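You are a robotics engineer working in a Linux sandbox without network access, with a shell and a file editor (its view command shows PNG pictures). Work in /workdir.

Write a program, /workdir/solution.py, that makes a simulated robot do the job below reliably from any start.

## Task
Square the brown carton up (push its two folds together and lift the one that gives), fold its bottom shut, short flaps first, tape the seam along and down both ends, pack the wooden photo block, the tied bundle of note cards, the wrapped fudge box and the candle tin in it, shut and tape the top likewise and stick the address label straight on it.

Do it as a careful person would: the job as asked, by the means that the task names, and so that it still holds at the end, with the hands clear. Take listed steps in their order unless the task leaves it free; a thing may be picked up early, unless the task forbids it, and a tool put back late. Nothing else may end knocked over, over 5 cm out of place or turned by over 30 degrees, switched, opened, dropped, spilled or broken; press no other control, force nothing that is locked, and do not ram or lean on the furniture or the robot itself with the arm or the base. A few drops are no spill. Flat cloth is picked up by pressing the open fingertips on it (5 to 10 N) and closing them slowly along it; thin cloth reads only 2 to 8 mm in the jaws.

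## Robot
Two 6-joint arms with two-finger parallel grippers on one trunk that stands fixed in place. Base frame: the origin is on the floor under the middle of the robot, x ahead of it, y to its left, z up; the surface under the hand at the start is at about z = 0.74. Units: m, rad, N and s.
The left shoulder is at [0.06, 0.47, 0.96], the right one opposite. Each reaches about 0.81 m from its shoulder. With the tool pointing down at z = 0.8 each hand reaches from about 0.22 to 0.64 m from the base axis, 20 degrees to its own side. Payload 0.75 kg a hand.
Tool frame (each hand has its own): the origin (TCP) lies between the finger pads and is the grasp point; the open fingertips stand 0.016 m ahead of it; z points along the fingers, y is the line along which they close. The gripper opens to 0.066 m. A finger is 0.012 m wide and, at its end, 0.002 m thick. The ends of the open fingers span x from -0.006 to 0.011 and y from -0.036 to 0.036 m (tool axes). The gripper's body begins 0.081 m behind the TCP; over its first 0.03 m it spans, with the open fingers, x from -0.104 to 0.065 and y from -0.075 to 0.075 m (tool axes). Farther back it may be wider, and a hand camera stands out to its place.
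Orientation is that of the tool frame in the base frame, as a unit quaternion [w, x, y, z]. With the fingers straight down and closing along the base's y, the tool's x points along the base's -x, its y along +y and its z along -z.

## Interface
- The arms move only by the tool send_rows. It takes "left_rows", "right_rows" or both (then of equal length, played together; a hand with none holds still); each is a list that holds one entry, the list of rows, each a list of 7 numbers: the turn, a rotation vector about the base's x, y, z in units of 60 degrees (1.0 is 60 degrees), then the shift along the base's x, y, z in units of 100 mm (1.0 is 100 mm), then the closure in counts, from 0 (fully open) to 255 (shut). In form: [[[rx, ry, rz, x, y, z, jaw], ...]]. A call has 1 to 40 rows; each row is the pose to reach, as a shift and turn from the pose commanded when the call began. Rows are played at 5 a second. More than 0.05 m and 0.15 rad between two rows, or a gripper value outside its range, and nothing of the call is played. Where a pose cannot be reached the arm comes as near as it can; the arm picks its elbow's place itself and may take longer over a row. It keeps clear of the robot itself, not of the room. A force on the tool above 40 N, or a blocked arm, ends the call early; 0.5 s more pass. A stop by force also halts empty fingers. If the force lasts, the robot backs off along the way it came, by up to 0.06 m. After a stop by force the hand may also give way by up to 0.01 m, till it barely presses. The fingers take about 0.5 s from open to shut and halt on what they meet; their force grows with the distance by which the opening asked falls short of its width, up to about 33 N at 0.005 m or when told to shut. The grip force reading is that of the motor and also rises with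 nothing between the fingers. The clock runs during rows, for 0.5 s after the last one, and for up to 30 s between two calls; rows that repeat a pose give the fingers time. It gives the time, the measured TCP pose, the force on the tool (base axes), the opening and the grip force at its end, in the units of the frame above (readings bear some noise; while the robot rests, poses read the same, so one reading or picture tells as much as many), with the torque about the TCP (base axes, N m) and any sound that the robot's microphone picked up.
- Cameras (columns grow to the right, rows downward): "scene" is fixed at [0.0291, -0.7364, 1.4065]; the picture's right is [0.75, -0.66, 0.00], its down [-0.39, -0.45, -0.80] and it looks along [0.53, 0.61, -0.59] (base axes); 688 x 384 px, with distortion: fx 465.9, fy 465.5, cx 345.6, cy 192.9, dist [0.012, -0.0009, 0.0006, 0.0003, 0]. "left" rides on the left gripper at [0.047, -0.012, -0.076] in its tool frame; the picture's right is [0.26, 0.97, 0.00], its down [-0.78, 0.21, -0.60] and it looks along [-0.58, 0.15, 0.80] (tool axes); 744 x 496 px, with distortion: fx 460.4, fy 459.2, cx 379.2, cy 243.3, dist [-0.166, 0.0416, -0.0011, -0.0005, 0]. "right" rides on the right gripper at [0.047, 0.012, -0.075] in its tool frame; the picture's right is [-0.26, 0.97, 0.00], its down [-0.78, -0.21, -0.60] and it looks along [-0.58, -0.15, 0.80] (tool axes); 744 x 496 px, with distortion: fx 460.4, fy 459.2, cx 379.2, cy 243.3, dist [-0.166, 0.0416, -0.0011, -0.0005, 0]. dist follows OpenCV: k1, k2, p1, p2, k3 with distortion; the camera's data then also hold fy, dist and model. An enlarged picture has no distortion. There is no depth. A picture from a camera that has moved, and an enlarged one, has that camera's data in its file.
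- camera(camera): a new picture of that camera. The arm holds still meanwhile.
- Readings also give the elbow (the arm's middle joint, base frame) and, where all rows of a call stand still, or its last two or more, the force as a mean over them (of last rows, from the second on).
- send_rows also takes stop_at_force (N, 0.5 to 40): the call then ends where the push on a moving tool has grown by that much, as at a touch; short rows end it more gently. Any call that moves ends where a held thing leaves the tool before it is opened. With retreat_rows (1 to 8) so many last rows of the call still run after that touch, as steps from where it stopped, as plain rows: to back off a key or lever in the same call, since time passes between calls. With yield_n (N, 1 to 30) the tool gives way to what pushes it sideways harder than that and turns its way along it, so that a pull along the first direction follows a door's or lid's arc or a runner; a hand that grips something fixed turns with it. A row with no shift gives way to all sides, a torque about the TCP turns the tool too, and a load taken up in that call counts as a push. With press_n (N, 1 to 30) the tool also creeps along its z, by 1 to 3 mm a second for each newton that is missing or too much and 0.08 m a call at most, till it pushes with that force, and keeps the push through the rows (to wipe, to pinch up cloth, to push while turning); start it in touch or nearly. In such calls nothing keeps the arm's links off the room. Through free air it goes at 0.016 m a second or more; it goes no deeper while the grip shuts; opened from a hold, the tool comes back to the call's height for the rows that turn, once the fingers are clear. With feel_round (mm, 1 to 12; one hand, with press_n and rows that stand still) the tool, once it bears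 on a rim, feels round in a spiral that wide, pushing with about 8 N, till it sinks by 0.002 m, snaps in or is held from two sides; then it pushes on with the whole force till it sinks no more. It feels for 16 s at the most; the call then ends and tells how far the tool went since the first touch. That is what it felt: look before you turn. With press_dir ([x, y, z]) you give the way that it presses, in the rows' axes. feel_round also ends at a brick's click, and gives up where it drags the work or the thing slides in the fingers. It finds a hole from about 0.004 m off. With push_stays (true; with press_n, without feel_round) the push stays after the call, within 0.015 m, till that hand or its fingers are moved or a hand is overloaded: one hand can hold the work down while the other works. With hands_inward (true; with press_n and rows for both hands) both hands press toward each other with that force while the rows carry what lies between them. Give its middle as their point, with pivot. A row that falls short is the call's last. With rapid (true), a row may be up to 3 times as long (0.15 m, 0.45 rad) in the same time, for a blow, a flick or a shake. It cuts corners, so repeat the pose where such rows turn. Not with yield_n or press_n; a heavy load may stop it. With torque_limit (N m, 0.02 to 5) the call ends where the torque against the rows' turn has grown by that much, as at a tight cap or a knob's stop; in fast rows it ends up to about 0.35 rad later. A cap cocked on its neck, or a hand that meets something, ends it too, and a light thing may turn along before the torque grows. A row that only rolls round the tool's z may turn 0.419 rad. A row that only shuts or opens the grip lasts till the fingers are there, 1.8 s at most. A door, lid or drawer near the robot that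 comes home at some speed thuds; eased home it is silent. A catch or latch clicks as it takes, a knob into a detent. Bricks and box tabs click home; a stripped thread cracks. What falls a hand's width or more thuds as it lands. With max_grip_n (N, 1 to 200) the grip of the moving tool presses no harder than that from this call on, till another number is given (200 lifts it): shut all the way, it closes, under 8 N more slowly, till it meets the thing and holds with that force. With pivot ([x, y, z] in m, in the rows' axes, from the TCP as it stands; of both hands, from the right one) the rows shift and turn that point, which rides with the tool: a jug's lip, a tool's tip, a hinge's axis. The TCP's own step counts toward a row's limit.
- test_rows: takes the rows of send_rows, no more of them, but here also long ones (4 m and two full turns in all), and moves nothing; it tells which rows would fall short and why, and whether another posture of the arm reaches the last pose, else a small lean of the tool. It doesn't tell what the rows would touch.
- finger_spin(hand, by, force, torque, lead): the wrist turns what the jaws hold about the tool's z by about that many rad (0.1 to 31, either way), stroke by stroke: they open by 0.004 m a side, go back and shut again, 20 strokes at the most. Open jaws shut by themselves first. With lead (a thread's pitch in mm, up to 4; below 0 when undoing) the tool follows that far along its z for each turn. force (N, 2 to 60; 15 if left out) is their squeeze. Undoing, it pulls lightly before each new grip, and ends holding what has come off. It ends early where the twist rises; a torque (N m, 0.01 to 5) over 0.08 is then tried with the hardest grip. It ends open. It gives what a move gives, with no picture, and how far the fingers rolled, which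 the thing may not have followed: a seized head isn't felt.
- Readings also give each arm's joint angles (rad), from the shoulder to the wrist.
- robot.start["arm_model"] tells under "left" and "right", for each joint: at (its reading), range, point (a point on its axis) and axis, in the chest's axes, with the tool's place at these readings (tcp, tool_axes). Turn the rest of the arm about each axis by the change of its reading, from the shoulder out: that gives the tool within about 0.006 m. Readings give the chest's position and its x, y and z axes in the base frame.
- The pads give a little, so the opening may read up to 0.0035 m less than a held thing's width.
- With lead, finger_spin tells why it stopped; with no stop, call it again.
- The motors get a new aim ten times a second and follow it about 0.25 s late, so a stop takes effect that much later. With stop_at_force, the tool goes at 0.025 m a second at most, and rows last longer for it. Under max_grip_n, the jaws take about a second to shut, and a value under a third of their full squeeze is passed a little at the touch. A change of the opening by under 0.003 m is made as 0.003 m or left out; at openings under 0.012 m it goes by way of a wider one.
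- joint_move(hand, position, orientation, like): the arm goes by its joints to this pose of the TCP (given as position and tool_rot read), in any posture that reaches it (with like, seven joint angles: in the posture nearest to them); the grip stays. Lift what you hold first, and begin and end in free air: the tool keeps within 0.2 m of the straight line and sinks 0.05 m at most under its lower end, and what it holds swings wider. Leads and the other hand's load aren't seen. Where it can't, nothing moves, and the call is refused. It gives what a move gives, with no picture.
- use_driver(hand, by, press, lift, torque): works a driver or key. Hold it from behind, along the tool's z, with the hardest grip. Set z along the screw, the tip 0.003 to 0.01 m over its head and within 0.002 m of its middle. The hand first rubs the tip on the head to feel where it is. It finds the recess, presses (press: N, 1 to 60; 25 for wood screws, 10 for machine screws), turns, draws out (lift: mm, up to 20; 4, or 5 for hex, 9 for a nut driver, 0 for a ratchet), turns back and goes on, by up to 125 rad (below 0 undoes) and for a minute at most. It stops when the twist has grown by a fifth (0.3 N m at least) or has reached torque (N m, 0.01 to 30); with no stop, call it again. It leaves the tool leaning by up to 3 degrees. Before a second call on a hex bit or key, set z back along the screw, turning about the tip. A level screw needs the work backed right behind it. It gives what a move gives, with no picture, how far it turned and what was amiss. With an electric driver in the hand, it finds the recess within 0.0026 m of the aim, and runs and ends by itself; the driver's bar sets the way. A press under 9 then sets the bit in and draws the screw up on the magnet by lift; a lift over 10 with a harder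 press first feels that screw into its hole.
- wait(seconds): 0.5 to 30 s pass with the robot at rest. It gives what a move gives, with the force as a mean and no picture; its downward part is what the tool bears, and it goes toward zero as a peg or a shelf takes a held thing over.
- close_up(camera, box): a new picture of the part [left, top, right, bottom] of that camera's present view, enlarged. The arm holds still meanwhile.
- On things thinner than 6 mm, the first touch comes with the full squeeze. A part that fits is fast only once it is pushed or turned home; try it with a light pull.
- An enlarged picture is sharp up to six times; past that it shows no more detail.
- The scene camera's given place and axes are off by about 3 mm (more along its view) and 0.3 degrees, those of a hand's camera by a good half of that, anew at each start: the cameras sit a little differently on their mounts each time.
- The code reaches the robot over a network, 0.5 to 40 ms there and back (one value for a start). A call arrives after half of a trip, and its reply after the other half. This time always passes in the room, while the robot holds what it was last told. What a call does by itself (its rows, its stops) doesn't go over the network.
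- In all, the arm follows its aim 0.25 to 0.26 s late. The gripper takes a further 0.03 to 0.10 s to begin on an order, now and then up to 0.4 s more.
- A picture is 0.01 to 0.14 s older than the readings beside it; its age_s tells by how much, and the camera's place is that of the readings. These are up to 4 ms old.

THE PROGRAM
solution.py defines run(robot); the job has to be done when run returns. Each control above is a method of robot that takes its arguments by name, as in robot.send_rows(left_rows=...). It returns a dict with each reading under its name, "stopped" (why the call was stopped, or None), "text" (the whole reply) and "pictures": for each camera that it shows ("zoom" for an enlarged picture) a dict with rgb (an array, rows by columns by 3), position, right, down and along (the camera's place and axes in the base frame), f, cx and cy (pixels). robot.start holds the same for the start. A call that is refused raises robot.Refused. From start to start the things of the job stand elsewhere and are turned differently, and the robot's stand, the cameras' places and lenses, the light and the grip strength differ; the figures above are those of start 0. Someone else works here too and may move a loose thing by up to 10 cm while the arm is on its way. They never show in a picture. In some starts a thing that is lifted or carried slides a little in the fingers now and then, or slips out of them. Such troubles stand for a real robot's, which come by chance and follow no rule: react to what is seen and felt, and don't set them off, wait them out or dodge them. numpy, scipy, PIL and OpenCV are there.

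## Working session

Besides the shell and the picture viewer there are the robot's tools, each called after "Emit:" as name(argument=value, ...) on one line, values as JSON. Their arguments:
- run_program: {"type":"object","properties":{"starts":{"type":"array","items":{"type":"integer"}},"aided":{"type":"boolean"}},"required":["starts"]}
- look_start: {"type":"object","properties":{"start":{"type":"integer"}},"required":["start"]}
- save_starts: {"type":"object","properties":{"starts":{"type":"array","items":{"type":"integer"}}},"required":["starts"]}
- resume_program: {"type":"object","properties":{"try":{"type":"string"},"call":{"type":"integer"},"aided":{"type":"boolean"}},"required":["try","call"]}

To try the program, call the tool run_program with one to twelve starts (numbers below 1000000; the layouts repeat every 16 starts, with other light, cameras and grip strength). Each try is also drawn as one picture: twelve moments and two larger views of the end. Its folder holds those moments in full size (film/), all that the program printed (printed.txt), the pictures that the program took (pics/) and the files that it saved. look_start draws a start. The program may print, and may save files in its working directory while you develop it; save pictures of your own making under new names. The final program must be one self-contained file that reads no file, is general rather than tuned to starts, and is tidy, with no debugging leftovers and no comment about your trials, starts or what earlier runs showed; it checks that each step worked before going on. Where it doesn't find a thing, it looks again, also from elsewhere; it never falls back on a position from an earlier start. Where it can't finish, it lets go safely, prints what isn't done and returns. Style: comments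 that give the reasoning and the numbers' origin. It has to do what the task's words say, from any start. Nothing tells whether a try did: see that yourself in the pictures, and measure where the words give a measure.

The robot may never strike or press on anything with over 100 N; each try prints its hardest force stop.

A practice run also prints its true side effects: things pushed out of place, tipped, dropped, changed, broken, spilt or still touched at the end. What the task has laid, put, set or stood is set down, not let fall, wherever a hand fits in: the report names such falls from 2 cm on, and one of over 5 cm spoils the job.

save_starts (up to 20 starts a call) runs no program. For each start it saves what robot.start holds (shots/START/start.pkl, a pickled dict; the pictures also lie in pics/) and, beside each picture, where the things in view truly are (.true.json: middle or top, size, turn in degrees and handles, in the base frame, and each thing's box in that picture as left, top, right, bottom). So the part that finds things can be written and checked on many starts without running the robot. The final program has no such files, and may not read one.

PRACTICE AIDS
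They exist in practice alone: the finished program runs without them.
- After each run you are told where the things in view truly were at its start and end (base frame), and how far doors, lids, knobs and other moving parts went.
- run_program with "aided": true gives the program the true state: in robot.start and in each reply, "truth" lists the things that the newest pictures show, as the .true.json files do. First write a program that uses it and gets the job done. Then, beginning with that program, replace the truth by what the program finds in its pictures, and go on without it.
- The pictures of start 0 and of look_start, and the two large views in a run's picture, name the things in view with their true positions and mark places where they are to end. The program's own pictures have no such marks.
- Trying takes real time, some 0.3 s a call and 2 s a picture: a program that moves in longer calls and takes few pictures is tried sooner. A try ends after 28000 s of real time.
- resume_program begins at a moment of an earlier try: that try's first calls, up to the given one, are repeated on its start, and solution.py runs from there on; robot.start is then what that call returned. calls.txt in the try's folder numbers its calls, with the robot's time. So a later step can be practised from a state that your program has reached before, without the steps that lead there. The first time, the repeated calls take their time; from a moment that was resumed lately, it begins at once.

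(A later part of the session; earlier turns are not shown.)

```bash
cd /workdir; cat src/j_carton.py src/w_main.py
```

```text
PUSH_LINE = -0.02  # the folds are pushed here, a little toward the bottom flaps, so that the hands end high enough
HOOK = vec(0, -OPEN / 2, TIP)  # the open right hand works with this fingertip


def at_left_fold(x, z):
    return hand_at((x, PUSH_LINE, z), -30, 0, -X)


def at_right_fold(x, z):
    """The lean lifts the other finger 19 mm, clear of the carton."""
    return hand_at((x, PUSH_LINE, z), 17, 0, -X) @ pose((0, OPEN / 2, 0))


def diagonal(corner):
    """The distance between the two folds when the walls meet at this angle (degrees)."""
    return math.sqrt(0.2 ** 2 + 0.14 ** 2 + 2 * 0.2 * 0.14 * math.cos(corner * DEG))


def by_the_folds(stance, extra=0.005):
    """Both tool poses that hold the open carton between the fingertips, by its two folds.

    A stance is: the corner's angle; the middle's x, y, z; the diagonal's yaw and slope; the roll about it; how far
    each hand leans off it within the carton's section; how far both lean along the folds. Angles are in degrees.
    """
    corner, x, y, z, *angles = stance
    yaw, slope, roll, lean_left, lean_right, rise = np.multiply(angles, DEG)
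    M = pose((x, y, z), rot_z(yaw) @ rot_y(-slope) @ rot_x(-roll))
    half = (diagonal(corner) + extra) / 2
    left, right = (M @ at_tip(side * half * X, rot_y(-side * lean) @ rot_z(-side * rise) @ aim(-side * X, side * Z))
                   for side, lean in ((-1, lean_left), (1, lean_right)))
    return left, right @ pose((0, OPEN / 2, 0))


def standing_up(spot):
    """The stances from just off the table to standing on its top flaps, and the one that bends the corners."""
    x, y, yaw = spot[0], spot[1] + 0.02, spot[3] / DEG
    low = TABLE + 0.118 - PUSH_LINE
    return [vec(*s) for s in ((65, x, y, TABLE + 0.1, -90, 0, 0, 50, 45, 0), (65, x, y, TABLE + 0.19, -90, 0, 20, 15, 15, 0),
                              (65, x, y, TABLE + 0.19, -90, 0, 90, 0, 0, 8), (70, x, y, low, yaw, 0, 90, 0, 0, 8),
                              (133, x, y, low, yaw, 0, 90, 0, 0, 8))]


def box_in_stance(stance):
    box = Box((0, 0, 0), RIM_BOTTOM_UP)
    box.corner = stance[0] * DEG
    to_fold = LONG * X + WIDE * heading(box.corner)
    box.place = vec(stance[1], stance[2], stance[4] * DEG - math.atan2(to_fold[1], to_fold[0]))
    return box


def squaring_sweep(bench, spot):
    F, stances = on_table(*spot[:3]), standing_up(spot)
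    pairs = [(F @ at_left_fold(-0.184, 0), F @ at_right_fold(0.184, 0)), (F @ at_left_fold(-0.17, 0), F @ at_right_fold(0.11, 0.115))]
    pairs += [by_the_folds(a + (b - a) * s) for a, b in zip(stances, stances[1:]) for s in (0, 0.5, 1)]
    hands = [hand for left, right in pairs for hand in (Hand(bench.left, left), Hand(bench.right, right, OPEN))]
    return Sweep(hands, put(bench.flat.parts, F) + bench.solids(map(box_in_stance, stances[-2:])))


def choose_flat_spot(bench):
    """x, y and yaw of the flat carton, and the yaw of its diagonal once it stands."""
    options = [(2 * abs(x - bench.front - 0.13) + (y + 0.3) + abs(turn) / 200 + abs(yaw + 75) / 300, (x, y, (turn - 90) * DEG, yaw * DEG))
               for x in bench.front + vec(0.11, 0.13, 0.15, 0.17) for y in np.arange(-0.3, -0.04, 0.02)
               for turn in (-10, 0, 10) for yaw in (-85, -75, -65)]
    return choose(options, lambda spot: squaring_sweep(bench, spot).merit(bench.fixtures()), "squaring the carton")


def see_flat(bench):
    middle = bench.flat.T[:3, 3]
    bench.confirm(bench.flat, bench.view([bench.right], bench.flat, middle, vec(-0.25, -0.1, 1), 0.38))


def drag_flat(bench):
    """Press the open fingertips on the flat carton and draw it to where both hands get at its folds."""
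    flat, arm, place = bench.flat, bench.right, bench.spots["flat"][:3]
    if not is_at(flat, place):
        holds = [(lean / 100, [Hand(arm, hand_at((0, 0, 0.006), 0, -lean, closing), OPEN)])
                 for lean in (0, 10, 20) for closing in (X, -X)]
        (hand,), stations = plan_shove(bench, flat, place, holds)
        bench.park(bench.left)
        see_flat(bench)
        bench.travel(arm, shifted(flat.T @ hand.T, 0.04 * Z), jaw=OPEN)
        arm.push = -10 * Z
        bench.go(arm, flat.T @ hand.T, step=0.01)
        shove(bench, flat, [hand], stations)
        arm.push = np.zeros(3)
        bench.shift(arm, 0.05 * Z)
    see_flat(bench)
    if not is_at(flat, place):
        raise Failed("the flat carton doesn't follow the fingers")


def lift_fold(bench):
    """Push the folds together. The right one gives: it is led up along its arc till the walls stand at 55 degrees."""
    left, right, F = bench.left, bench.right, bench.flat.T
    bench.travel(left, F @ at_left_fold(-0.182, 0.06), jaw=SHUT)
    bench.travel(right, F @ at_right_fold(0.182, 0.06), jaw=OPEN)
    bench.both(F @ at_left_fold(-0.182, 0.001), F @ at_right_fold(0.182, 0.005), step=0.01)
    # Only a push on the upper of the two layers lifts the fold, so the height is felt right here.
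    bench.feel(right, -Z)
    level = apply(right.pose, HOOK)[2] - TABLE + 0.0078
    bench.go(right, F @ at_right_fold(0.182, level + 0.008), step=0.008)
    bench.go(right, F @ at_right_fold(0.182, level), step=0.008)
    bench.settle(right, within=0.0005)
    bench.both(F @ at_left_fold(-0.172, 0.001), F @ at_right_fold(0.168, level), step=0.004)
    right.push_at = HOOK
    left.push, right.push = F[:3, :3] @ vec(22, 0, -2), F[:3, :3] @ vec(-22, 0, 0)
    bench.both(left.goal, right.goal)
    crease = apply(inv(F), left.tip)[0] + 0.2015  # between the long wall, which stays down, and the one that rises
    for start, end, force in ((2, 10, 22), (10, 20, 14), (20, 35, 8), (35, 55, 3)):
        middle = (start + end) / 2 * DEG
        right.push = -force * F[:3, :3] @ vec(math.cos(middle), 0, math.sin(middle))
        left.push = F[:3, :3] @ vec(force * math.cos(middle), 0, -2)
        arc = [F @ at_right_fold(crease + 0.138 * math.cos(a), CARD + 0.138 * math.sin(a))
               for a in np.linspace(start, end, (end - start) // 3 + 1)[1:] * DEG]
        bench.play({left: [left.goal], right: arc})
    left.push = right.push = np.zeros(3)


def change_stance(bench, a, b, extra):
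    pairs = [by_the_folds(a + (b - a) * s, extra) for s in np.linspace(0, 1, 15)[1:]]
    bench.play(dict(zip(bench.arms, zip(*pairs))))


def square_up(bench):
    """Open the carton, stand it bottom up and bend its corners so far that they spring back to square."""
    left, right, spot = bench.left, bench.right, bench.spots["flat"]
    make_room(bench, squaring_sweep(bench, spot))
    bench.attempt(drag_flat)
    lift_fold(bench)
    a, b = left.tip, apply(right.pose, HOOK)
    way, extra = unit(b - a), np.linalg.norm(b - a) - diagonal(55)
    slope = math.asin(way[2]) / DEG
    stances = [vec(55, *(a + b) / 2, math.atan2(way[1], way[0]) / DEG, slope, 0, 60 + slope, 73 - slope, 0)]
    stances += standing_up(spot)
    for a, b in zip(stances, stances[1:]):
        change_stance(bench, a, b, extra)
    bench.call("wait", seconds=6)
    change_stance(bench, stances[-1], stances[-2], extra)
    bench.both(shifted(left.goal, 0.15 * Z), shifted(right.goal, 0.15 * Z))
    right.push_at = vec(0, 0, TIP)
    bench.flat.place, bench.box = None, box_in_stance(np.r_[92, stances[-1][1:]])
    bench.see_box(0.04)


def pull_box(bench, place):
    """Pinch the right short flap, which stands up, and slide the box to a place."""
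    box, arm = bench.box, bench.right
    if not is_at(box, place):
        holds = [(abs(lean - 10) / 100, [Hand(arm, hand_at((LONG, 0, box.rim + 0.036), 0, -lean, closing), 0.04)])
                 for lean in (0, 10, 20) for closing in (X, -X)]
        (hand,), stations = plan_shove(bench, box, place, holds)
        bench.park(bench.left)
        bench.travel(arm, shifted(box.T @ hand.T, 0.06 * Z), jaw=0.04)
        bench.go(arm, box.T @ hand.T, step=0.015)
        bench.grip(arm, SHUT, max_grip_n=200)
        if 0.0007 < arm.width < 0.007:
            shove(bench, box, [hand], stations)
        bench.grip(arm, 0.03)
        bench.shift(arm, 0.06 * Z)
        bench.see_box()
    if not is_at(box, place):
        raise Failed("the box doesn't follow the fingers")


def beside_flap(crease, rim, angle, out, off):
    """How far from the box's middle and how high a point lies that is `out` along a flap and `off` outside it."""
    a = angle * DEG
    return crease - out * math.sin(a) + off * math.cos(a), rim + out * math.cos(a) + off * math.sin(a)


def on_short_flap(rim, side, angle):
    """The hands stand upright in the end, with just room for both; the camera is kept off the long flap."""
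    x, z = beside_flap(0.098, rim - 0.004, angle, np.interp(angle, (0, 90, 140), (0.05, 0.042, 0.04)), 0.006)
    return hand_at((side * x, 0.015, z), side * np.interp(angle, (0, 90, 130, 150), (40, 30, 16, 8)), -6, -X)


def on_long_flap(rim, side, angle):
    """The left hand has the far flap. A flap that is spread wide is taken by its edge, with the finger's flank."""
    y, z = beside_flap(0.069, rim, angle, np.interp(angle, (-70, -25), (0.062, 0.055)), np.interp(angle, (-70, -25), (0.018, 0.006)))
    return hand_at((side * np.interp(angle, (50, 90), (0, 0.008)), -side * y, z), side * 35, -side * 33, side * Y)


def in_long_flap(rim, side, angle):
    y, z = beside_flap(0.069, rim, angle, 0.052, -0.006)
    return hand_at((0, -side * y, z), side * np.interp(angle, (-90, 0), (10, 24)), side * np.interp(angle, (-90, 0), (-10, 0)), -side * Y)


def flap_sweep(bench, box, on_flap, angles):
    hands = [Hand(arm, box.T @ on_flap(box.rim, side, a)) for a in angles for arm, side in zip(bench.arms, (-1, 1))]
    return Sweep(hands, box.solids + [block(-LONG, LONG, -WIDE, WIDE, 0, 0.01).moved(box.T)])


def turn_flaps(bench, on_flap, outward, start, stages, back):
    """Both hands turn two facing flaps at once, so that the box stays put, and hold them till the creases yield.

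    `outward` points to the right hand's flap; the stages are (angle, push) pairs.
    """
    B, rim, sides = bench.box.T, bench.box.rim, dict(zip(bench.arms, (-1, 1)))

    def arc(a, b, push):
        for arm, side in sides.items():
            arm.push = -push * B[:3, :3] @ (side * outward * math.cos(b * DEG) + Z * math.sin(b * DEG))
        angles = np.linspace(a, b, int(abs(b - a) / 8) + 2)[1:]
        bench.play({arm: [B @ on_flap(rim, side, angle) for angle in angles] for arm, side in sides.items()})

    def above(arm, angle):
        return B @ shifted(on_flap(rim, sides[arm], angle), vec(0.025 * sides[arm], 0, 0.06))

    for arm in sides:
        bench.travel(arm, above(arm, start), jaw=SHUT)
    bench.both(*(B @ on_flap(rim, side, start) for side in sides.values()), step=0.015)
    for end, push in stages:
        if (end - start) * push > 0:
            arc(start, end, push)
            start = end
    bench.call("wait", seconds=6)
    arc(start, back, 0)
    bench.both(*(above(arm, back) for arm in sides))


def fold_short_flaps(bench):
    """A crease keeps about 0.6 of the angle at which it was held, so the flaps are pushed well into the box."""
    box = bench.box
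    turn_flaps(bench, on_short_flap, X, box.flaps[:2].min() / DEG - 18, ((25, 3), (60, 5), (130, 6), (155, 6)), 60)
    box.flaps[:2] = 89 * DEG
    bench.see_box(loose=(0, 1))
    if box.flaps[:2].min() < 84 * DEG:
        raise Failed("the short flaps spring back")


def fold_long_flaps(bench):
    """These can't go past flat, so they come back to about 50 degrees: far enough to be pressed shut from above."""
    box = bench.box
    turn_flaps(bench, on_long_flap, -Y, box.flaps[2:].min() / DEG - 15, ((-25, 2), (25, 3), (60, 6), (90, 6)), 30)
    box.flaps[2:] = 50 * DEG
    bench.see_box(loose=(2, 3))
    if box.flaps[2:].min() < 38 * DEG:
        raise Failed("the long flaps spring back")


def spread_long_flaps(bench):
    """The hand's camera and bracket need the room when it reaches to the box's floor."""
    box = bench.box
    turn_flaps(bench, in_long_flap, -Y, box.flaps[2:].max() / DEG + 12, ((-25, -2), (-60, -4), (-105, -5)), -30)
    box.flaps[2:] = -60 * DEG
    bench.see_box(loose=(2, 3))
    if box.flaps[2:].max() > -50 * DEG:
        raise Failed("the long flaps don't stay open")


def at_end_wall(side, tilt, camera, off=0.0):
    """An open hand end-on against an end wall, in axes whose origin lies between the two hands."""
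    way = -vec(side * math.cos(tilt * DEG), 0, math.sin(tilt * DEG))
    return at_tip(side * (LONG + CARD / 2 + off) * X, aim(way, camera * side * Y))


def clamp_ends(bench, hands, push):
    """Bring both hands to the end walls; `hands` are in the box's axes."""
    B = bench.box.T
    for hand, side in zip(hands, (-1, 1)):
        bench.travel(hand.arm, B @ shifted(hand.T, vec(0.035 * side, 0, 0.04)), jaw=OPEN)
    for off, step in ((0.03, 0.025), (0.004, 0.01)):
        bench.both(*(B @ shifted(hand.T, off * side * X) for hand, side in zip(hands, (-1, 1))), step=step)
    bench.left.push, bench.right.push = push * B[:3, 0], -push * B[:3, 0]
    bench.both(*(B @ hand.T for hand in hands), step=0.002)


def let_go_of_ends(bench):
    along = bench.box.T[:3, 0]
    bench.left.push = bench.right.push = np.zeros(3)
    for d, step in ((0.002 * along, 0.002), (0.033 * along, 0.012)):
        bench.both(shifted(bench.left.goal, -d), shifted(bench.right.goal, d), step=step)
    bench.both(*(shifted(arm.goal, 0.06 * Z) for arm in bench.arms))


def end_holds(bench, box):
    """Pairs (cost, hands) for holding the shut box just under its top, with the hands steep enough to pass over things."""
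    return [((60 - tilt) / 100, [Hand(arm, shifted(at_end_wall(side, tilt, camera), (box.top - 0.024) * Z), OPEN)
                                 for arm, side, camera in zip(bench.arms, (-1, 1), cameras)])
            for tilt in (60, 48) for cameras in itertools.product((-1, 1), repeat=2)]


def slide_box(bench, place):
    """Slide the shut box between both hands."""
    box = bench.box
    if not is_at(box, place):
        hands, stations = plan_shove(bench, box, place, end_holds(bench, box))
        clamp_ends(bench, hands, 3)
        shove(bench, box, hands, stations)
        let_go_of_ends(bench)
        bench.see_box()
    if not is_at(box, place):
        raise Failed("the box doesn't follow the hands")


# Turning over: the hands' height, the roll about the line between them, and their tilt, which keeps the brackets
# and then the cameras off the table. The box's corners swing 0.127 m from that line.
TURNING = [(0.105, 0, 8), (0.145, 0, 5), (0.145, 90, 0), (0.145, 180, -5), (0.08, 180, -8), (0.064, 180, -8)]


def turning_hands(place, height, roll, tilt):
    M = on_table(*place, height) @ pose(R=rot_x(roll * DEG))
    return [M @ at_end_wall(side, tilt, 1) for side in (-1, 1)]


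def turning_sweep(bench, place):
    B, hands = on_table(*place), []
    for stage in TURNING + [(0.145, 45, 3), (0.145, 135, -3)]:
        for arm, side, T in zip(bench.arms, (-1, 1), turning_hands(place, *stage)):
            hands += [Hand(arm, shifted(T, off * side * B[:3, 0]), OPEN) for off in (0, 0.035)]
    return Sweep(hands, [block(-LONG, LONG, -WIDE - 0.015, WIDE + 0.015, 0, 0.06).moved(B),
                         block(-LONG, LONG, -0.127, 0.127, 0.06, 0.23).moved(B)])


def turn_over(bench):
    """Take the box between both hands by its end walls, roll it half a turn and set it on its taped bottom."""
    bench.attempt(slide_box, bench.spots["turn"])
    box = bench.box
    make_room(bench, turning_sweep(bench, box.place))
    clamp_ends(bench, [Hand(arm, inv(box.T) @ T) for arm, T in zip(bench.arms, turning_hands(box.place, *TURNING[0]))], 8)
    for a, b in zip(TURNING, TURNING[1:]):
        stages = np.linspace(a, b, 15 if a[1] != b[1] else 7)[1:]
        bench.play(dict(zip(bench.arms, zip(*(turning_hands(box.place, *stage) for stage in stages)))))
    bench.box = Box(box.place, RIM_UPRIGHT)
    let_go_of_ends(bench)
    bench.see_box(loose=range(4))


def closing_sweep(bench, box):
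    return (flap_sweep(bench, box, on_short_flap, (-18, 90, 155)) + flap_sweep(bench, box, on_long_flap, (-15, 90)) +
            taping_sweep(bench, box))


def work_sweep(bench, place):
    """Both hands work on the box at this place, bottom up and upright."""
    upright = Box(place, RIM_UPRIGHT, (0, 0, -60, -60))
    return (closing_sweep(bench, Box(place, RIM_BOTTOM_UP)) + closing_sweep(bench, upright) +
            flap_sweep(bench, upright, in_long_flap, (12, -105)) + flap_sweep(bench, upright, on_long_flap, (-75,)))


def plan_spots(bench):
    """Choose where the carton is to be for each step: within reach, and as far right as that and the gun allow."""
    fixtures = bench.fixtures()

    def overhang(place):
        return max(0, bench.front - apply(on_table(*place), outline(LONG, WIDE, 0))[:, 0].min())

    def for_work(place):
        merit = work_sweep(bench, place).merit(bench.fixtures(bench.gun))
        try:
            return merit if merit <= 0 or plan_raising(bench, Box(place, RIM_BOTTOM_UP, (90, 90, 50, 50))) else 0
        except Failed:
            return 0

    def grid(xs, ys, yaws, cost):
        return [(cost(x, y, yaw) + 5 * overhang(place), place)
                for x in xs for y in ys for yaw in yaws for place in [vec(x, y, yaw * DEG)] if overhang(place) < 0.045]

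    xs = np.arange(0.345, 0.44, 0.015)
    y_work = np.clip(bench.gun.place[1] + 0.45, -0.1, 0)
    spots = bench.spots = {"flat": choose_flat_spot(bench)}
    spots["work"] = choose(grid(xs, np.arange(-0.12, 0.05, 0.02), (-60, -50, -40), lambda x, y, yaw: 2 * abs(y - y_work) + abs(yaw + 50) / 100 + abs(x - 0.375)),
                           for_work, "working on the box")
    spots["turn"] = choose(grid(xs, np.arange(-0.2, 0.01, 0.02), (-90,), lambda x, y, yaw: abs(y - spots["work"][1] + 0.04) + abs(x - 0.4)),
                           lambda place: turning_sweep(bench, place).merit(fixtures), "turning the box over")
    spots["pack"] = choose(grid(xs, np.arange(-0.27, -0.05, 0.02), (-90, -70, -50), lambda x, y, yaw: 2 * (y + 0.27) + abs(yaw + 50) / 200 + abs(x - 0.39)),
                           lambda place: packing_sweep(bench, Box(place, RIM_UPRIGHT, (0, 0, -60, -60))).merit(fixtures), "packing")
    sweeps = squaring_sweep(bench, spots["flat"]), work_sweep(bench, spots["work"]), turning_sweep(bench, spots["turn"])
    bench.wanted = np.concatenate([sweep.low for sweep in sweeps])


def bring_to_work(bench):
    bench.attempt(pull_box, bench.spots["work"])
    make_room(bench, closing_sweep(bench, bench.box))


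def shut_flaps(bench):
    bench.attempt(fold_short_flaps)
    bench.attempt(fold_long_flaps)


STEPS = [("finding the things", [survey, touch_table, plan_spots]),
         ("squaring the carton", [square_up]),
         ("folding its bottom shut", [bring_to_work, shut_flaps]),
         ("taping the bottom", [tape_seam]),
         ("packing", [turn_over, open_up, pack_all]),
         ("shutting the top", [bring_to_work, shut_flaps]),
         ("taping the top", [tape_seam]),
         ("sticking the label on", [stick_label, Bench.park])]


def run(robot):
    bench = Bench(robot)
    for k, (_, actions) in enumerate(STEPS):
        try:
            for action in actions:
                action(bench)
        except (Failed, robot.Refused) as why:
            print(f"Stopped, as {why}. Not done: {', '.join(name for name, _ in STEPS[k:])}.")
            return
```

```bash
cd /workdir; cat src/k_tape.py src/l_pack.py src/m_label.py
```

```text
ROLLER = vec(0, 0, GUN_AXIS)
GUN_GRIP = at_tip(vec(-0.185, 0.031, GUN_AXIS - 0.017), aim(-Z, -Y))  # on the handle, as near the roll as there is room
GUN_LOAD = 0.6
HANDLE = 0.022

# The roller's way in the box's axes: x, height over the top, the gun's slant, and the push along x and z. The roller
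# has a radius of 0.012 m. On the far wall the slant keeps the blade off the tape until it is to cut.
UP_AND_HALFWAY = [(0.14, -0.052, 25, 0, 0), (0.114, -0.052, 25, -3, 0), (0.114, 0.006, 25, -3, 0), (0.113, 0.021, 25, 0, 0),
                  (0.095, 0.021, 20, 0, 0), (0.095, 0.01, 20, 0, -3), (0.06, 0.01, 10, 0, -3), (0.03, 0.01, 3, 0, -3)]
ACROSS_AND_DOWN = [(-0.03, 0.01, -20, 0, -3), (-0.1, 0.01, -58, 0, -3), (-0.122, 0.012, -58, 0, 0), (-0.122, -0.014, -58, 0, 0),
                   (-0.114, -0.014, -58, 2.5, 0), (-0.114, -0.039, -58, 2.5, -1.5), (-0.114, -0.068, -58, 2.5, -1.5)]
CUTTING = [(-0.114, -0.068, slant, 2.5, 0) for slant in (-46, -42, -38, -34, -30)]
AWAY = [(-0.14, -0.068, -38, 0, 0), (-0.16, 0.04, -15, 0, 0), (-0.05, 0.09, 0, 0, 0)]
READY = (0.2, -0.04, 0)


def gun_at(box, x, z, slant, *_):
    """The gun's pose with its roller over the seam's line. At no slant the handle points straight up."""
    u = -vec(math.sin(slant * DEG), 0, math.cos(slant * DEG))
    return box.T @ pose((x, 0, box.top + z), np.column_stack([u, cross(-Y, u), -Y])) @ pose(-ROLLER)


def holding_seam(box, z):
    """The left hand's open fingers press both long flaps down, at the end that is taped last."""
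    return box.T @ hand_at((-0.06, 0, box.top + z), -20, 0, Y)


def holding_margin(box, x, z):
    """The left hand presses beside the tape's track, leaning out of the gun's way."""
    return box.T @ hand_at((x, 0.057, box.top + z), -15, 40, vec(-1, -0.3, 0))


def gun_sweep(bench, poses):
    return Sweep((Hand(bench.right, G @ GUN_GRIP, HANDLE, True) for G in poses),
                 (part.moved(G) for G in poses for part in bench.gun.parts))


def taping_sweep(bench, box):
    holds = [holding_seam(box, 0), holding_seam(box, 0.07), holding_margin(box, -0.04, 0), holding_margin(box, -0.13, 0.05)]
    return Sweep(Hand(bench.left, T, OPEN) for T in holds) + gun_sweep(
        bench, [gun_at(box, *stop) for stop in [READY] + UP_AND_HALFWAY[::2] + ACROSS_AND_DOWN[::2] + CUTTING[-1:] + AWAY])


def raising(lying, ready, x, y, roll):
    """The gun's poses from lying to hanging ready; x, y is where the grip is while the gun is tipped up.

    Held level, it would twist in the fingers, so its nose stays on the table until it hangs steeply. It is first
    swung to point left, and the hand rolls a little, as that is the way which the wrist's range allows.
    """
    grip, yaw, poses = apply(lying, GUN_GRIP[:3, 3]), place_of(lying)[2], []
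    for s in np.linspace(0, 1, 25):
        up = max(0, (s - 0.3) / 0.7)
        R = (rot_z(np.interp(s, (0, 0.3, 1), (yaw, 0.45 * yaw + 55 * DEG, 100 * DEG))) @ rot_y(up * 63 * DEG) @
             rot_x(-roll * DEG * max(0, 1 - 2 * up)))
        p = grip + vec(x - grip[0], y - grip[1], 0) * min(1, 2 * s) - R @ GUN_GRIP[:3, 3]
        if up:
            p[2] = TABLE - 0.008 * R[2, 0]
        poses.append(pose(p, R))
    a, b = apply(poses[-1], GUN_GRIP[:3, 3]), apply(ready, GUN_GRIP[:3, 3])
    turn = math.atan2(ready[1, 2], ready[0, 2]) % (2 * math.pi) - 100 * DEG
    for s in np.linspace(0, 1, 25)[1:]:
        R = rot_z(100 * DEG + turn * s) @ rot_y((63 + 27 * min(1, 2 * s)) * DEG)
        poses.append(pose(a + (b - a) * s + 0.04 * math.sin(math.pi * s) * Z - R @ GUN_GRIP[:3, 3], R))
    return poses


def plan_raising(bench, box):
    arm, ready = bench.right, gun_at(box, *READY)
    solids = [solid.grown(-0.005) for solid in bench.fixtures(bench.gun)] + box.solids

    def merit(option):
        poses = raising(bench.gun.T, ready, *option)
        first = arm.chain.ik(poses[0] @ GUN_GRIP, True)
        # The forearm's roll starts near its limit, which has to be the one that it then turns away from.
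        return -1 if first is None or first[3] < 0 else gun_sweep(bench, poses[:8] + poses[8::3]).merit(solids, ease=0.06)

    options = [(abs(x - 0.42) + abs(y + 0.48) + roll / 50, (x, y, roll))
               for x in (0.38, 0.42) for y in (-0.48, -0.52, -0.57) for roll in (5, 7.5, 10, 13, 16)]
    return choose(options, merit, "raising the tape gun")


def take_gun(bench):
    gun, arm, box = bench.gun, bench.right, bench.box
    bench.confirm(gun, bench.view([arm], gun, apply(gun.T, (-0.14, 0.04, 0.03)), vec(-0.15, 0, 1), 0.33))
    way = raising(gun.T, gun_at(box, *READY), *plan_raising(bench, box))
    make_room(bench, gun_sweep(bench, way[::2]))
    T = way[0] @ GUN_GRIP
    bench.travel(arm, shifted(T, 0.07 * Z), flip=True, jaw=OPEN)
    bench.settle(arm)
    bench.go(arm, T, step=0.012)
    if arm.lag[2] < 0.006:
        bench.grip(arm, SHUT, max_grip_n=200)
    if abs(arm.width - HANDLE) > 0.005:
        bench.grip(arm, OPEN)
        bench.shift(arm, 0.08 * Z)
        raise Failed("the fingers miss the tape gun's handle")
    bench.hold(arm, gun, GUN_GRIP, 0)
    bench.gun_way = way
    move_gun(bench, range(1, len(way)))


def move_gun(bench, stations):
    """Along a part of the gun's way. The hand bears none of the weight at first, then some, then all."""
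    arm = bench.right
    for share, group in itertools.groupby(stations, lambda k: (k >= 8) + (k >= 25)):
        arm.load = GUN_LOAD * share / 2
        bench.play({arm: [bench.gun_way[k] @ arm.grasp for k in group]})
        bench.check_grip(arm)


def return_gun(bench):
    """Lay the gun back where it was, by the way it came."""
    arm, way = bench.right, bench.gun_way
    bench.travel(arm, way[-1] @ arm.grasp, flip=True)
    move_gun(bench, range(len(way) - 2, -1, -1))
    bench.release(arm, OPEN)
    bench.shift(arm, 0.08 * Z, step=0.015)
    bench.park(arm)


def roll_tape(bench, stops):
    arm, box = bench.right, bench.box
    arm.push_at = apply(inv(arm.grasp), ROLLER)
    for stop in stops:
        arm.push = box.T[:3, :3] @ vec(stop[3], 0, stop[4])
        bench.go(arm, gun_at(box, *stop) @ arm.grasp, step=0.008)


def tape_seam(bench):
    """The left hand holds the flaps shut while the right one rolls tape up one end, along the seam and down the other."""
    left, box = bench.left, bench.box
    make_room(bench, taping_sweep(bench, box))
    bench.park(left)
    bench.attempt(take_gun)
    bench.see_box(arms=[left])
    bench.travel(left, holding_seam(box, 0.07), jaw=OPEN)
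    left.push = -10 * Z
    bench.go(left, holding_seam(box, 0.002), step=0.006)
    box.flaps[:] = 90 * DEG
    roll_tape(bench, UP_AND_HALFWAY)
    # The tape now keeps the flaps down. The left hand makes way, but still has to hold the box against the tape's pull.
    left.push = np.zeros(3)
    bench.go(left, holding_seam(box, 0.03), shifted(holding_seam(box, 0.05), box.T[:3, :3] @ vec(-0.07, 0.03, 0)))
    bench.swing(left, holding_margin(box, -0.13, 0.05))
    bench.go(left, holding_margin(box, -0.04, 0.03), jaw=SHUT)
    left.push = -12 * Z
    bench.go(left, holding_margin(box, -0.04, 0.002), step=0.008)
    roll_tape(bench, ACROSS_AND_DOWN)
    for stop in CUTTING:
        roll_tape(bench, [stop])
        if "snap" in bench.heard:
            break
    roll_tape(bench, AWAY[:2])
    left.push = np.zeros(3)
    bench.shift(left, box.T[:3, :3] @ vec(0, 0.04, 0.04))
    bench.park(left)
    roll_tape(bench, AWAY[2:])
    return_gun(bench)
    bench.see_box()


FLOOR = 0.0075  # the box's floor is two layers of card
# Where each ware is set down in the box, and the end that it is then pushed to. The hand's rail fits between the
# short flaps only near the middle. The two low wares go to the ends, where the short flaps dip in when they are folded.
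SLOTS = [((-0.018, 0), -1), ((0.012, 0), 1), ((0, 0.032), 0), ((0, -0.036), 0)]


def in_box(x, y, z, lean=0):
    """The hand reaching into the box, with its camera toward the robot."""
    return at_tip(vec(x, y, FLOOR + z), aim(-Z, -X) @ rot_y(lean * DEG))


def way_in(box, ware, slot, lean):
    """Down into the box nearer its middle, so that the ware can't catch on the rim, then over to the slot."""
    x, y = slot
    return [box.T @ in_box(x, y * share, ware.grip_level + z, lean) for share, z in ((0.6, 0.13), (0.6, 0.055), (1, 0.043), (1, 0))]


def packing_sweep(bench, box):
    hands = [Hand(bench.right, T, OPEN) for ware, (slot, _) in zip(bench.wares, SLOTS) for T in way_in(box, ware, slot, 0)]
    return Sweep(hands, box.solids + [block(-LONG, LONG, -WIDE, WIDE, 0, 0.01).moved(box.T)])


def push_to_end(bench, ware, x, end):
    """The shut fingers go down behind the ware and open, which pushes it on beyond where the hand could go."""
    arm, B = bench.right, bench.box.T
    behind = x - end * (ware.width / 2 + 0.008)
    bench.go(arm, B @ in_box(behind, 0, 0.042), jaw=SHUT)
    bench.settle(arm)
    bench.go(arm, B @ in_box(behind, 0, 0.0095), step=0.01)
    bench.go(arm, B @ in_box(end * 0.008, 0, 0.0095), step=0.005)
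    for jaw in (0.022, 0.044, OPEN, 0.055):
        bench.grip(arm, jaw)
    bench.go(arm, B @ in_box(0, 0, 0.045))


def pack(bench, ware, slot, end):
    arm, box = bench.right, bench.box
    bench.see_box()
    leans = [(abs(lean) / 100, lean) for lean in (0, -5, 5, -10, 10)]
    lean = choose(leans, lambda lean: Sweep(Hand(arm, T, OPEN) for T in way_in(box, ware, slot, lean)).merit(
        [solid.grown(-0.003) for solid in box.solids], 0.012), f"packing the {ware.name}")
    holds = [pose(-FLOOR * Z, rot_z(turn * DEG)) @ in_box(0, 0, ware.grip_level, lean) for turn in range(0, 360, 30 if ware.round else 180)]

    def best_hold(place):
        return max(((grasp_merit(bench, arm, ware, on_table(*place) @ G), G) for G in holds), key=lambda pair: pair[0])

    if best_hold(ware.place)[0] < 0.6:  # then it is first brought within the right hand's reach
        near = vec(bench.front + 0.07, box.place[1] + 0.22)
        places = free_places(bench, ware, np.zeros((0, 3)), lambda p: 2 * np.linalg.norm(p[:, :2] - near, axis=1))
        move_ware(bench, ware, places, lambda place: best_hold(place)[0])
    pick_up(bench, arm, ware, best_hold(ware.place)[1])
    way = way_in(box, ware, slot, lean)
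    bench.travel(arm, way[0])
    bench.settle(arm)
    bench.go(arm, *way[1:3], step=0.015)
    put_down(bench, arm, way[3])
    ware.place = None
    if end:
        push_to_end(bench, ware, slot[0], end)
    bench.go(arm, way[1], way[0])


def open_up(bench):
    bench.attempt(pull_box, bench.spots["work"])
    bench.attempt(spread_long_flaps)
    bench.attempt(pull_box, bench.spots["pack"])
    bench.wanted = np.zeros((0, 3))


def pack_all(bench):
    for ware, slot in zip(bench.wares, SLOTS):
        bench.attempt(pack, ware, *slot)


PINCH = -0.04  # the label stands out over its feeder from x = -0.057 to -0.034
# The fingertips' x and height in the label's axes, and their pitch. Drawn off backward and up, the label peels free.
PEELING = [(PINCH, -0.001, 15), (-0.05, 0.009, 15), (-0.09, 0.019, 15), (-0.14, 0.049, 15), (-0.14, 0.12, 15)]
# The free end hangs down and lands first, so the hand draws back as it sinks and the label lies down without a hump.
LAYING = [(-0.026, 0.062, 15), (-0.028, 0.042, 15), (-0.036, 0.024, 17), (PINCH, 0.011, 20)]


def pinching(F, skew, x, z, pitch, back=0.0):
    """The left hand, closing upright; `skew` turns it about the fingertips, and `back` draws it back along itself."""
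    return F @ at_tip(vec(x, 0, z) - back * heading(skew), rot_z(skew) @ aim(rot_y(pitch * DEG) @ X, Z))


def dabbing(F, x, z):
    return F @ hand_at((x, 0, z), 11, 0, -Y)


def label_frames(bench, box):
    return shifted(bench.label.T, LABEL_LEVEL * Z), shifted(box.T, box.top * Z)


def label_sweeps(bench, box, skew):
    F, top = label_frames(bench, box)
    fetch = [pinching(F, skew, *stop) for stop in PEELING + [(*PEELING[0], 0.06)]]
    lay = [pinching(top, skew, *stop) for stop in LAYING + [(*LAYING[-1], 0.09)]]
    dabs = [Hand(bench.right, dabbing(top, x, z), 0.043) for x in (0.04, -0.047) for z in (0, 0.06)]
    return [Sweep(Hand(bench.left, T, 0.022, True) for T in poses) for poses in (fetch, lay)] + [Sweep(dabs, box.solids)]


def plan_label(bench):
    """Where the box is to stand, and the skew of the pinch. The level hand needs the room before the feeder."""
    def merit(option):
        box = Box(option[0], RIM_UPRIGHT, [90] * 4)
        fetch, lay, dabs = label_sweeps(bench, box, option[1])
        held = max(Sweep(hand._replace(T=box.T @ hand.T) for hand in hands).merit(bench.fixtures()) for _, hands in end_holds(bench, box))
        return min(held, fetch.merit(bench.fixtures(bench.label) + box.solids), (lay + dabs).merit(bench.fixtures()))

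    places = [(0, bench.box.place)] + [(0.15 - y / 5, vec(x, y, yaw * DEG)) for x in bench.front + vec(0.09, 0.13)
                                       for y in np.arange(-0.26, -0.05, 0.04) for yaw in (-90, -70, -50)]
    return choose([(cost + abs(skew) / 100, (place, skew * DEG)) for cost, place in places for skew in (0, 15, -15, -30, -40)],
                  merit, "the address label")


def take_label(bench, skew):
    label, arm = bench.label, bench.left
    middle = label.T[:3, 3] + LABEL_LEVEL * Z
    bench.confirm(label, *(bench.view([arm], label, middle, way, 0.24) for way in (vec(-0.3, 0.1, 1), vec(-1, 0.5, 0.8))))
    F = shifted(label.T, LABEL_LEVEL * Z)
    bench.travel(arm, pinching(F, skew, PINCH, 0.004, 15, 0.055), flip=True, jaw=0.022)
    bench.settle(arm)
    bench.go(arm, pinching(F, skew, *PEELING[0]), step=0.01)
    bench.settle(arm)
    bench.grip(arm, SHUT, max_grip_n=200)
    bench.go(arm, *(pinching(F, skew, *stop) for stop in PEELING[1:-1]), step=0.007)
    bench.go(arm, pinching(F, skew, *PEELING[-1]))


def dab(bench, top, x):
    arm = bench.right
    bench.go(arm, dabbing(top, x, 0.015))
    arm.push = -6 * Z
    bench.go(arm, dabbing(top, x, 0.001), step=0.005)


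def stick_label(bench):
    """The left hand lays the label along the seam; the right one presses it on, the far end first."""
    left, right = bench.arms
    place, skew = plan_label(bench)
    bench.attempt(slide_box, place)
    bench.park(right)
    bench.attempt(take_label, skew)
    top = label_frames(bench, bench.box)[1]
    bench.travel(left, pinching(top, skew, LAYING[0][0], 0.11, 15), flip=True)
    bench.go(left, pinching(top, skew, *LAYING[0]))
    bench.settle(left)
    bench.go(left, *(pinching(top, skew, *stop) for stop in LAYING[1:]), step=0.005)
    bench.travel(right, dabbing(top, 0.04, 0.07), jaw=0.043)
    for x in (0.04, 0.005):
        dab(bench, top, x)
        if x > 0.01:
            right.push = np.zeros(3)
            bench.go(right, dabbing(top, x, 0.015), step=0.008)
    bench.grip(left, 0.008)
    for back, step in ((0.012, 0.004), (0.045, 0.008), (0.09, 0.02)):
        bench.go(left, pinching(top, skew, *LAYING[-1], back), step=step)
    bench.park(left)
    for x in (0.005, -0.022, -0.047, 0.047):
        dab(bench, top, x)
        right.push = np.zeros(3)
        bench.go(right, dabbing(top, x, 0.015), step=0.008)
    bench.go(right, dabbing(top, 0.047, 0.07))
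```

```bash
cd /workdir; cat dry.py src/x_dev.py lib.py; cat last.sh; ls runs | tail -5
```

```text
# kinematic dry run over the stored layouts
from lib import *
import traceback,builtins
db=pickle.load(open('/workdir/db.pkl','rb'))
def where():
    f=sys._getframe(); names=[]
    while f:
        if '/src/' in f.f_code.co_filename and f.f_code.co_filename[-11:] not in('rc/d_arm.py',): names.append(f'{f.f_code.co_name}:{f.f_lineno}')
        f=f.f_back
    return '<'.join([n for n in names if not n.startswith(('attempt','<'))][:3])
class Dry(Bench):
    verbose=False; calls=0; rows=0; pics=0; moves=0
    def call(s,name,**kw): s.calls+=1; s.heard='snap'; return {}
    def picture(s,arm,subject): s.pics+=1; return None
    def settle(s,*a,**k): pass
    def feel(s,arm,way,most=0): s.shift(arm,Z*(TABLE-min(apply(arm.goal,finger_skin(arm.jaw))[:,2])))
    def jump(s,arm,q): arm.flip=q[4]<0; arm.command(arm.chain.fk(q)); arm.q_read=arm.q_goal-arm.offset
    def hold(s,*a): s.moves+=1; Bench.hold(s,*a)
    def recover(s,why): print('   RETRY',why); Bench.recover(s,why)
    def play(s,paths,jaws=None,**kw):
        n=max(len(p) for p in paths.values()); s.calls+=1; s.rows+=n; worst={}
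        def note(k,v,lim,x=''):
            if v<lim and v<worst.get(k,(9,))[0]: worst[k]=(v,x)
        for a,j in (jaws or {}).items():
            if a.thing is None:
                a.width=j
                if j==SHUT and 'max_grip_n' in kw:
                    ys=np.arange(-a.jaw/2,a.jaw/2,0.0005); P=apply(a.goal,np.c_[0*ys,ys,0*ys+0.008]); inside=np.min([q.distance(P) for q in s.solids(s.wares+[s.box])+(put(s.gun.parts,s.gun.T) if s.gun.place is not None else [])],axis=0)<0
                    a.width=inside.sum()*0.0005
            a.jaw=j
        for i in range(n):
            for a,p in paths.items():
                q0=a.q_goal; a.command(p[min(i,len(p)-1)]); q=a.q_goal; a.q_read=q-a.offset
                note(a.side+' jump',-np.abs(q-q0).max(),-0.4,np.round(q,2)); note(a.side+' ease',a.ease(a.goal,a.flip),0.04,np.round(q,2))
            for a in paths:
                P=a.skin(a.q,round(a.width,3)); w=where()
                note(a.side+' other arm',clearance(P,s.other(a).solids),0.008); note(a.side+' trunk',clearance(P,TRUNK),0.02); note(a.side+' backdrop',clearance(P,s.backdrop),0.008)
                if a.thing is not s.gun: note(a.side+' table',P[:,2].min()-TABLE,-0.004)
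                if 'take_gun' not in w and 'return_gun' not in w: note(a.side+' gun',clearance(P,s.solids([s.gun])),0.008)
                if 'take_label' not in w: note(a.side+' feeder',clearance(P,s.solids([s.label])),0.006)
                for t in s.wares:
                    if t.place is not None and np.linalg.norm(t.place[:2]-a.tip[:2])>0.02: note(a.side+' '+t.name,clearance(P,t.solids),0.003)
                if s.box and 'shove' not in w and 'turn_over' not in w:
                    Q=apply(a.goal,np.r_[HAND_SKIN,finger_skin(round(a.width,3),0.03)]); note(a.side+' box',clearance(Q,s.box.solids[:4] if 'flaps' in w or 'tape_seam' in w else s.box.solids),0.003)
        for k,(v,x) in worst.items():
            if (k,where()) not in s.said: s.said.add((k,where())); print(f'   {k} {v:.3f} {x} @{where()}')
Thing.check=lambda s,*a,**k:True; Box.find=lambda s,*a,**k:True
def make(n,seed=None):
    b=Dry(FakeRobot(pickle.load(open(f'/workdir/shots/{n}/start.pkl','rb')))); L=db[n]; b.said=set(); rng=np.random.default_rng(n if seed is None else seed)
    for a in b.arms:
        a.offset=rng.normal(0,1,6)*ARM_SPREAD[:6]; a.rest(); a.command(PARK[a.side]); a.q_read=a.q_goal-a.offset
    for t in b.wares+[b.flat,b.gun,b.label]:
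        t.place=L[t.name].copy()
        if seed is not None: t.place+=rng.normal(0,1,3)*(0.003,0.003,0.02)
    b.wares[3].place[2]=0
    import lib
    vals=[L['front'],L['edge'],L['back']]; lib.straight_edge=lambda *a:(vals.pop(0),1); find_things(b,None,None)
    return b
def draw(b,title):
    im=np.full((220,400,3),255,np.uint8); S=340; px=lambda p:(int((0.43-p[1])*S),int((0.8-p[0])*S))
    cv2.rectangle(im,px((b.front,b.edge)),px((0.9,b.edge-1)),(200,200,200))
    for p in b.wanted[::2]: cv2.circle(im,px(p),0,(255,200,200))
    for t,col in [(w,(0,140,0)) for w in b.wares]+[(b.flat,(150,90,0)),(b.box,(150,90,0)),(b.gun,(255,0,0)),(b.label,(0,0,0))]:
        for q in b.solids([t]): cv2.polylines(im,[cv2.convexHull(np.array([px(p) for p in q.skin(0.01)]))],True,col,1,cv2.LINE_AA)
    cv2.putText(im,title,(5,15),0,0.5,(0,0,0)); return im
def one(n,seed=None,upto=99):
    b=make(n,seed); t0=time.time(); print('layout',n,flush=True); ims=[]
    try:
        for k,act in enumerate([a for _,acts in STEPS for a in acts][1:upto]):
            act(b)
            if act is plan_spots: print('   ',{k:np.round(np.multiply(v,(1,1,1/DEG,1/DEG)[:len(v)]),3).tolist() for k,v in b.spots.items()})
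            if act in(square_up,turn_over,open_up,stick_label): ims.append(draw(b,f'{n} {act.__name__}'))
    except Failed as e: print('   FAILED',e,[f'{f.name}:{f.lineno}' for f in traceback.extract_tb(e.__traceback__)][1:]); ims.append(draw(b,f'{n} FAILED'))
    print(f'    calls {b.calls} rows {b.rows} pics {b.pics} picks {b.moves} cpu {time.time()-t0:.0f}',flush=True)
    return (ims+[ims[-1]*0]*4)[:4]
if __name__=='__main__':
    ims=[]
    for a in sys.argv[1:]: ims+=one(int(a)%16,int(a) if int(a)>15 else None)
    tile(ims,4,f=os.environ.get('OUT','/workdir/v/m.png'))


import pickle, builtins, os, time, traceback
from PIL import Image
np.set_printoptions(suppress=True,precision=4,linewidth=200)
_LOG=open('out.txt','w')
def print(*a): builtins.print(*a,file=_LOG,flush=True)
RESUME=None
class _P(pickle.Pickler):
    def persistent_id(s,o): return o.__name__ if isinstance(o,type) and globals().get(o.__name__) is o and o.__module__=='<run_path>' else None
class _U(pickle.Unpickler):
    def persistent_load(s,n): return globals()[n]
class Dev(Rig):
    def __init__(s,robot):
        s.n=0; s.truth={}; s.now={}; s.log=[]; s.last=robot.start; s.marks={}; s.mem={}; s.npic=0
        Rig.__init__(s,robot); s.note(robot.start)
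    def note(s,r):
        if r.get('truth'): s.now={t['name']:t for t in r['truth']}; s.truth.update(s.now)
    def call(s,name,**kw):
        r=Rig.call(s,name,**kw); s.n+=1; s.last=r; s.note(r)
        ex=[l for l in r['text'].split('\n') if not l.startswith(('left_','right_','chest','time','left joints','right joints','stops so far'))]
        if ex and name not in('camera','close_up'): print(f'  [{s.n}] !',[e[:230] for e in ex])
        if 'time' in r: s.t=r['time']
        s.log.append((s.n,name,{k:v for k,v in kw.items() if 'rows' not in k},[(a.pose,a.goal,a.force,a.width) for a in s.arms],r.get('truth')))
        return r
    def play(s,paths,jaws=None,**kw):
        ok=Rig.play(s,paths,jaws,**kw)
        if ok: s.log.append((s.n,'stiff',{},[(a.side,a.chain.ik(a.cmd,a.flip),a.q_read.copy(),a.force,a.torque,a.way.copy(),a.load) for a in paths],None))
        return ok
    def placed(s,view,source):
        v=Rig.placed(s,view,source); d=dict(v.__dict__); d['arm']=source and source.side; d['truth']=s.now; d['mount']=source and source.mount
        d['hands']=[(a.q.copy(),a.width) for a in s.arms]
        d['rgb']=cv2.imencode('.png',v.rgb)[1]; os.makedirs('views',exist_ok=True); pickle.dump(d,open(f'views/{s.n:04d}.pkl','wb')); return v
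    def show(s,a,tag=''):
        e=rotvec(a.pose[:3,:3]@a.goal[:3,:3].T)/DEG
        print(f"[{s.n}] {tag} {a.side[0]} tip={np.round(a.tip,4)} lag={np.round(a.lag*1000,1)} rot={np.round(e,1)} F={a.force} w={a.width}")
    def mark(s,name):
        st={k:v for k,v in s.__dict__.items() if k not in('robot','log','marks','last')}
        os.makedirs('marks',exist_ok=True); f=open(f'marks/{name}.pkl','wb'); _P(f).dump(st); f.close(); print('== mark',name,'call',s.n)
    def cstate(s,tag='',src=None):
        v=s.look(src); c=s.now.get('brown carton')
        print(f'[{s.n}]',tag,c and (c['centre'],c['yaw'],c['tilt']),' '.join(''.join(w[0] for w in k[13:].replace(' flap','').split())+f"={t['now']:.1f}" for k,t in sorted(s.now.items()) if 'now' in t and 'carton' in k and abs(t['now'])>1.5 and k[13:] not in('back wall','right wall'))); return v
def upgrade(d):
    for a in d.arms:
        for k,v in dict(astray=False,push=np.zeros(3),push_at=vec(0,0,TIP)).items(): a.__dict__.setdefault(k,v)
def run(robot):
    if RESUME:
        d=Dev.__new__(Dev); d.__dict__.update(_U(open(f'/workdir/runs/{RESUME[0]}/marks/{RESUME[1]}.pkl','rb')).load()); d.robot=robot; d.log=[]; d.last=robot.start
        upgrade(d)
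    else: d=Dev(robot)
    try: main(d,d.left,d.right)
    except Exception: print(traceback.format_exc())
    finally: pickle.dump(d.log,open('log.pkl','wb'))
def cframe(d):
    c=d.truth['brown carton']; c0=np.array(c['centre']); c0[2]=0.74
    ex=heading(c['yaw']*DEG); return c0,ex,np.cross(Z,ex)
def touch(d,arms,dirn=-Z,step=0.002,most=20):
    todo=list(arms)
    for k in range(most):
        d.play({a:[shifted(a.goal,dirn*step)] for a in todo})
        for a in list(todo):
            if a.lag@-dirn>0.004: todo.remove(a); d.show(a,'touch')
        if not todo: break
import json,pickle,glob,os,sys,time
from PIL import Image
for _f in sorted(glob.glob('/workdir/src/[a-w]_*.py')): exec(compile(open(_f).read(),_f,'exec'))
np.set_printoptions(suppress=True,precision=4,linewidth=200)
def load(path):
    j=json.load(open(path.replace('.png','.json'))); j['rgb']=np.array(Image.open(path).convert('RGB')); return View(j)
def save(a,f='/workdir/v/m.png'): Image.fromarray(a).save(f)
class FakeRobot:
    def __init__(s,start): s.start=start
def fake_rig(n=0): return Rig(FakeRobot(pickle.load(open(f'/workdir/shots/{n}/start.pkl','rb'))))
def tile(ims,cols,w=None,f='/workdir/v/m.png'):
    if w: ims=[cv2.resize(i,(w,int(i.shape[0]*w/i.shape[1])),interpolation=cv2.INTER_AREA) for i in ims]
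    H=max(i.shape[0] for i in ims);W=max(i.shape[1] for i in ims); M=np.zeros((H*((len(ims)+cols-1)//cols),W*cols,3),np.uint8)
    for k,i in enumerate(ims): M[(k//cols)*H:(k//cols)*H+i.shape[0],(k%cols)*W:(k%cols)*W+i.shape[1]]=i if i.ndim==3 else i[...,None]
    save(M,f)
def views(run,rig=None):
    out=[]
    for f in sorted(glob.glob(f'/workdir/runs/{run}/views/*.pkl')):
        v=View.__new__(View); v.__dict__.update(pickle.load(open(f,'rb'))); v.rgb=cv2.imdecode(v.rgb,1); v.n=int(os.path.basename(f)[:4]); v.side=v.arm
        if v.arm:
            a=type('A',(),{})(); a.mount=v.mount; a.side=v.arm; v.arm=a
        out.append(v)
    return out
def last(): return sorted(os.listdir('/workdir/runs'))[-1]
def ortho(v,F,u0,u1,v0,v1,res=0.0005,grid=0.01):
    us=np.arange(u0,u1,res); vs=np.arange(v1,v0,-res)
    P=apply(F,np.stack(np.broadcast_arrays(us[None,:],vs[:,None],0.0),-1)); uv=v.project(P).astype(np.float32)
    im=cv2.remap(v.rgb,uv[...,0],uv[...,1],cv2.INTER_CUBIC)
    if grid:
        for a in np.arange(math.ceil(u0/grid),u1/grid):
            for b in np.arange(math.ceil(v0/grid),v1/grid):
                big=a%5==0 and b%5==0; c=(int(round((a*grid-u0)/res)),int(round((v1-b*grid)/res))); cv2.circle(im,c,2 if big else 1,(0,255,0) if big else (0,255,255),-1)
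                if big: cv2.putText(im,f'{a*grid*1000:.0f},{b*grid*1000:.0f}',(c[0]+2,c[1]-3),0,0.33,(0,255,0))
    return im
def overlay(v,parts,col=(0,255,0),im=None):
    im=v.rgb.copy() if im is None else im; eye=v.T[:3,3]
    for k,p in enumerate(parts):
        e=apply(p.T,p.edges(eye,0.006))
        if not len(e): continue
        keep=np.ones(len(e),bool)
        for j,q in enumerate(parts):
            if j!=k: keep&=~q.grown(-0.0005).hides(eye,e.mean(1))
        for a,b in v.project(e[keep]):
            if max(abs(a).max(),abs(b).max())<5000: cv2.line(im,tuple((a*16).astype(int)),tuple(((a+b)*8).astype(int)),col,1,cv2.LINE_AA,4)
    return im
#!/bin/bash
ls -d /workdir/runs/*_* | sort -V | tail -${1:-1}
063_start27
063_start28
063_start29
063_start30
063_start31
```

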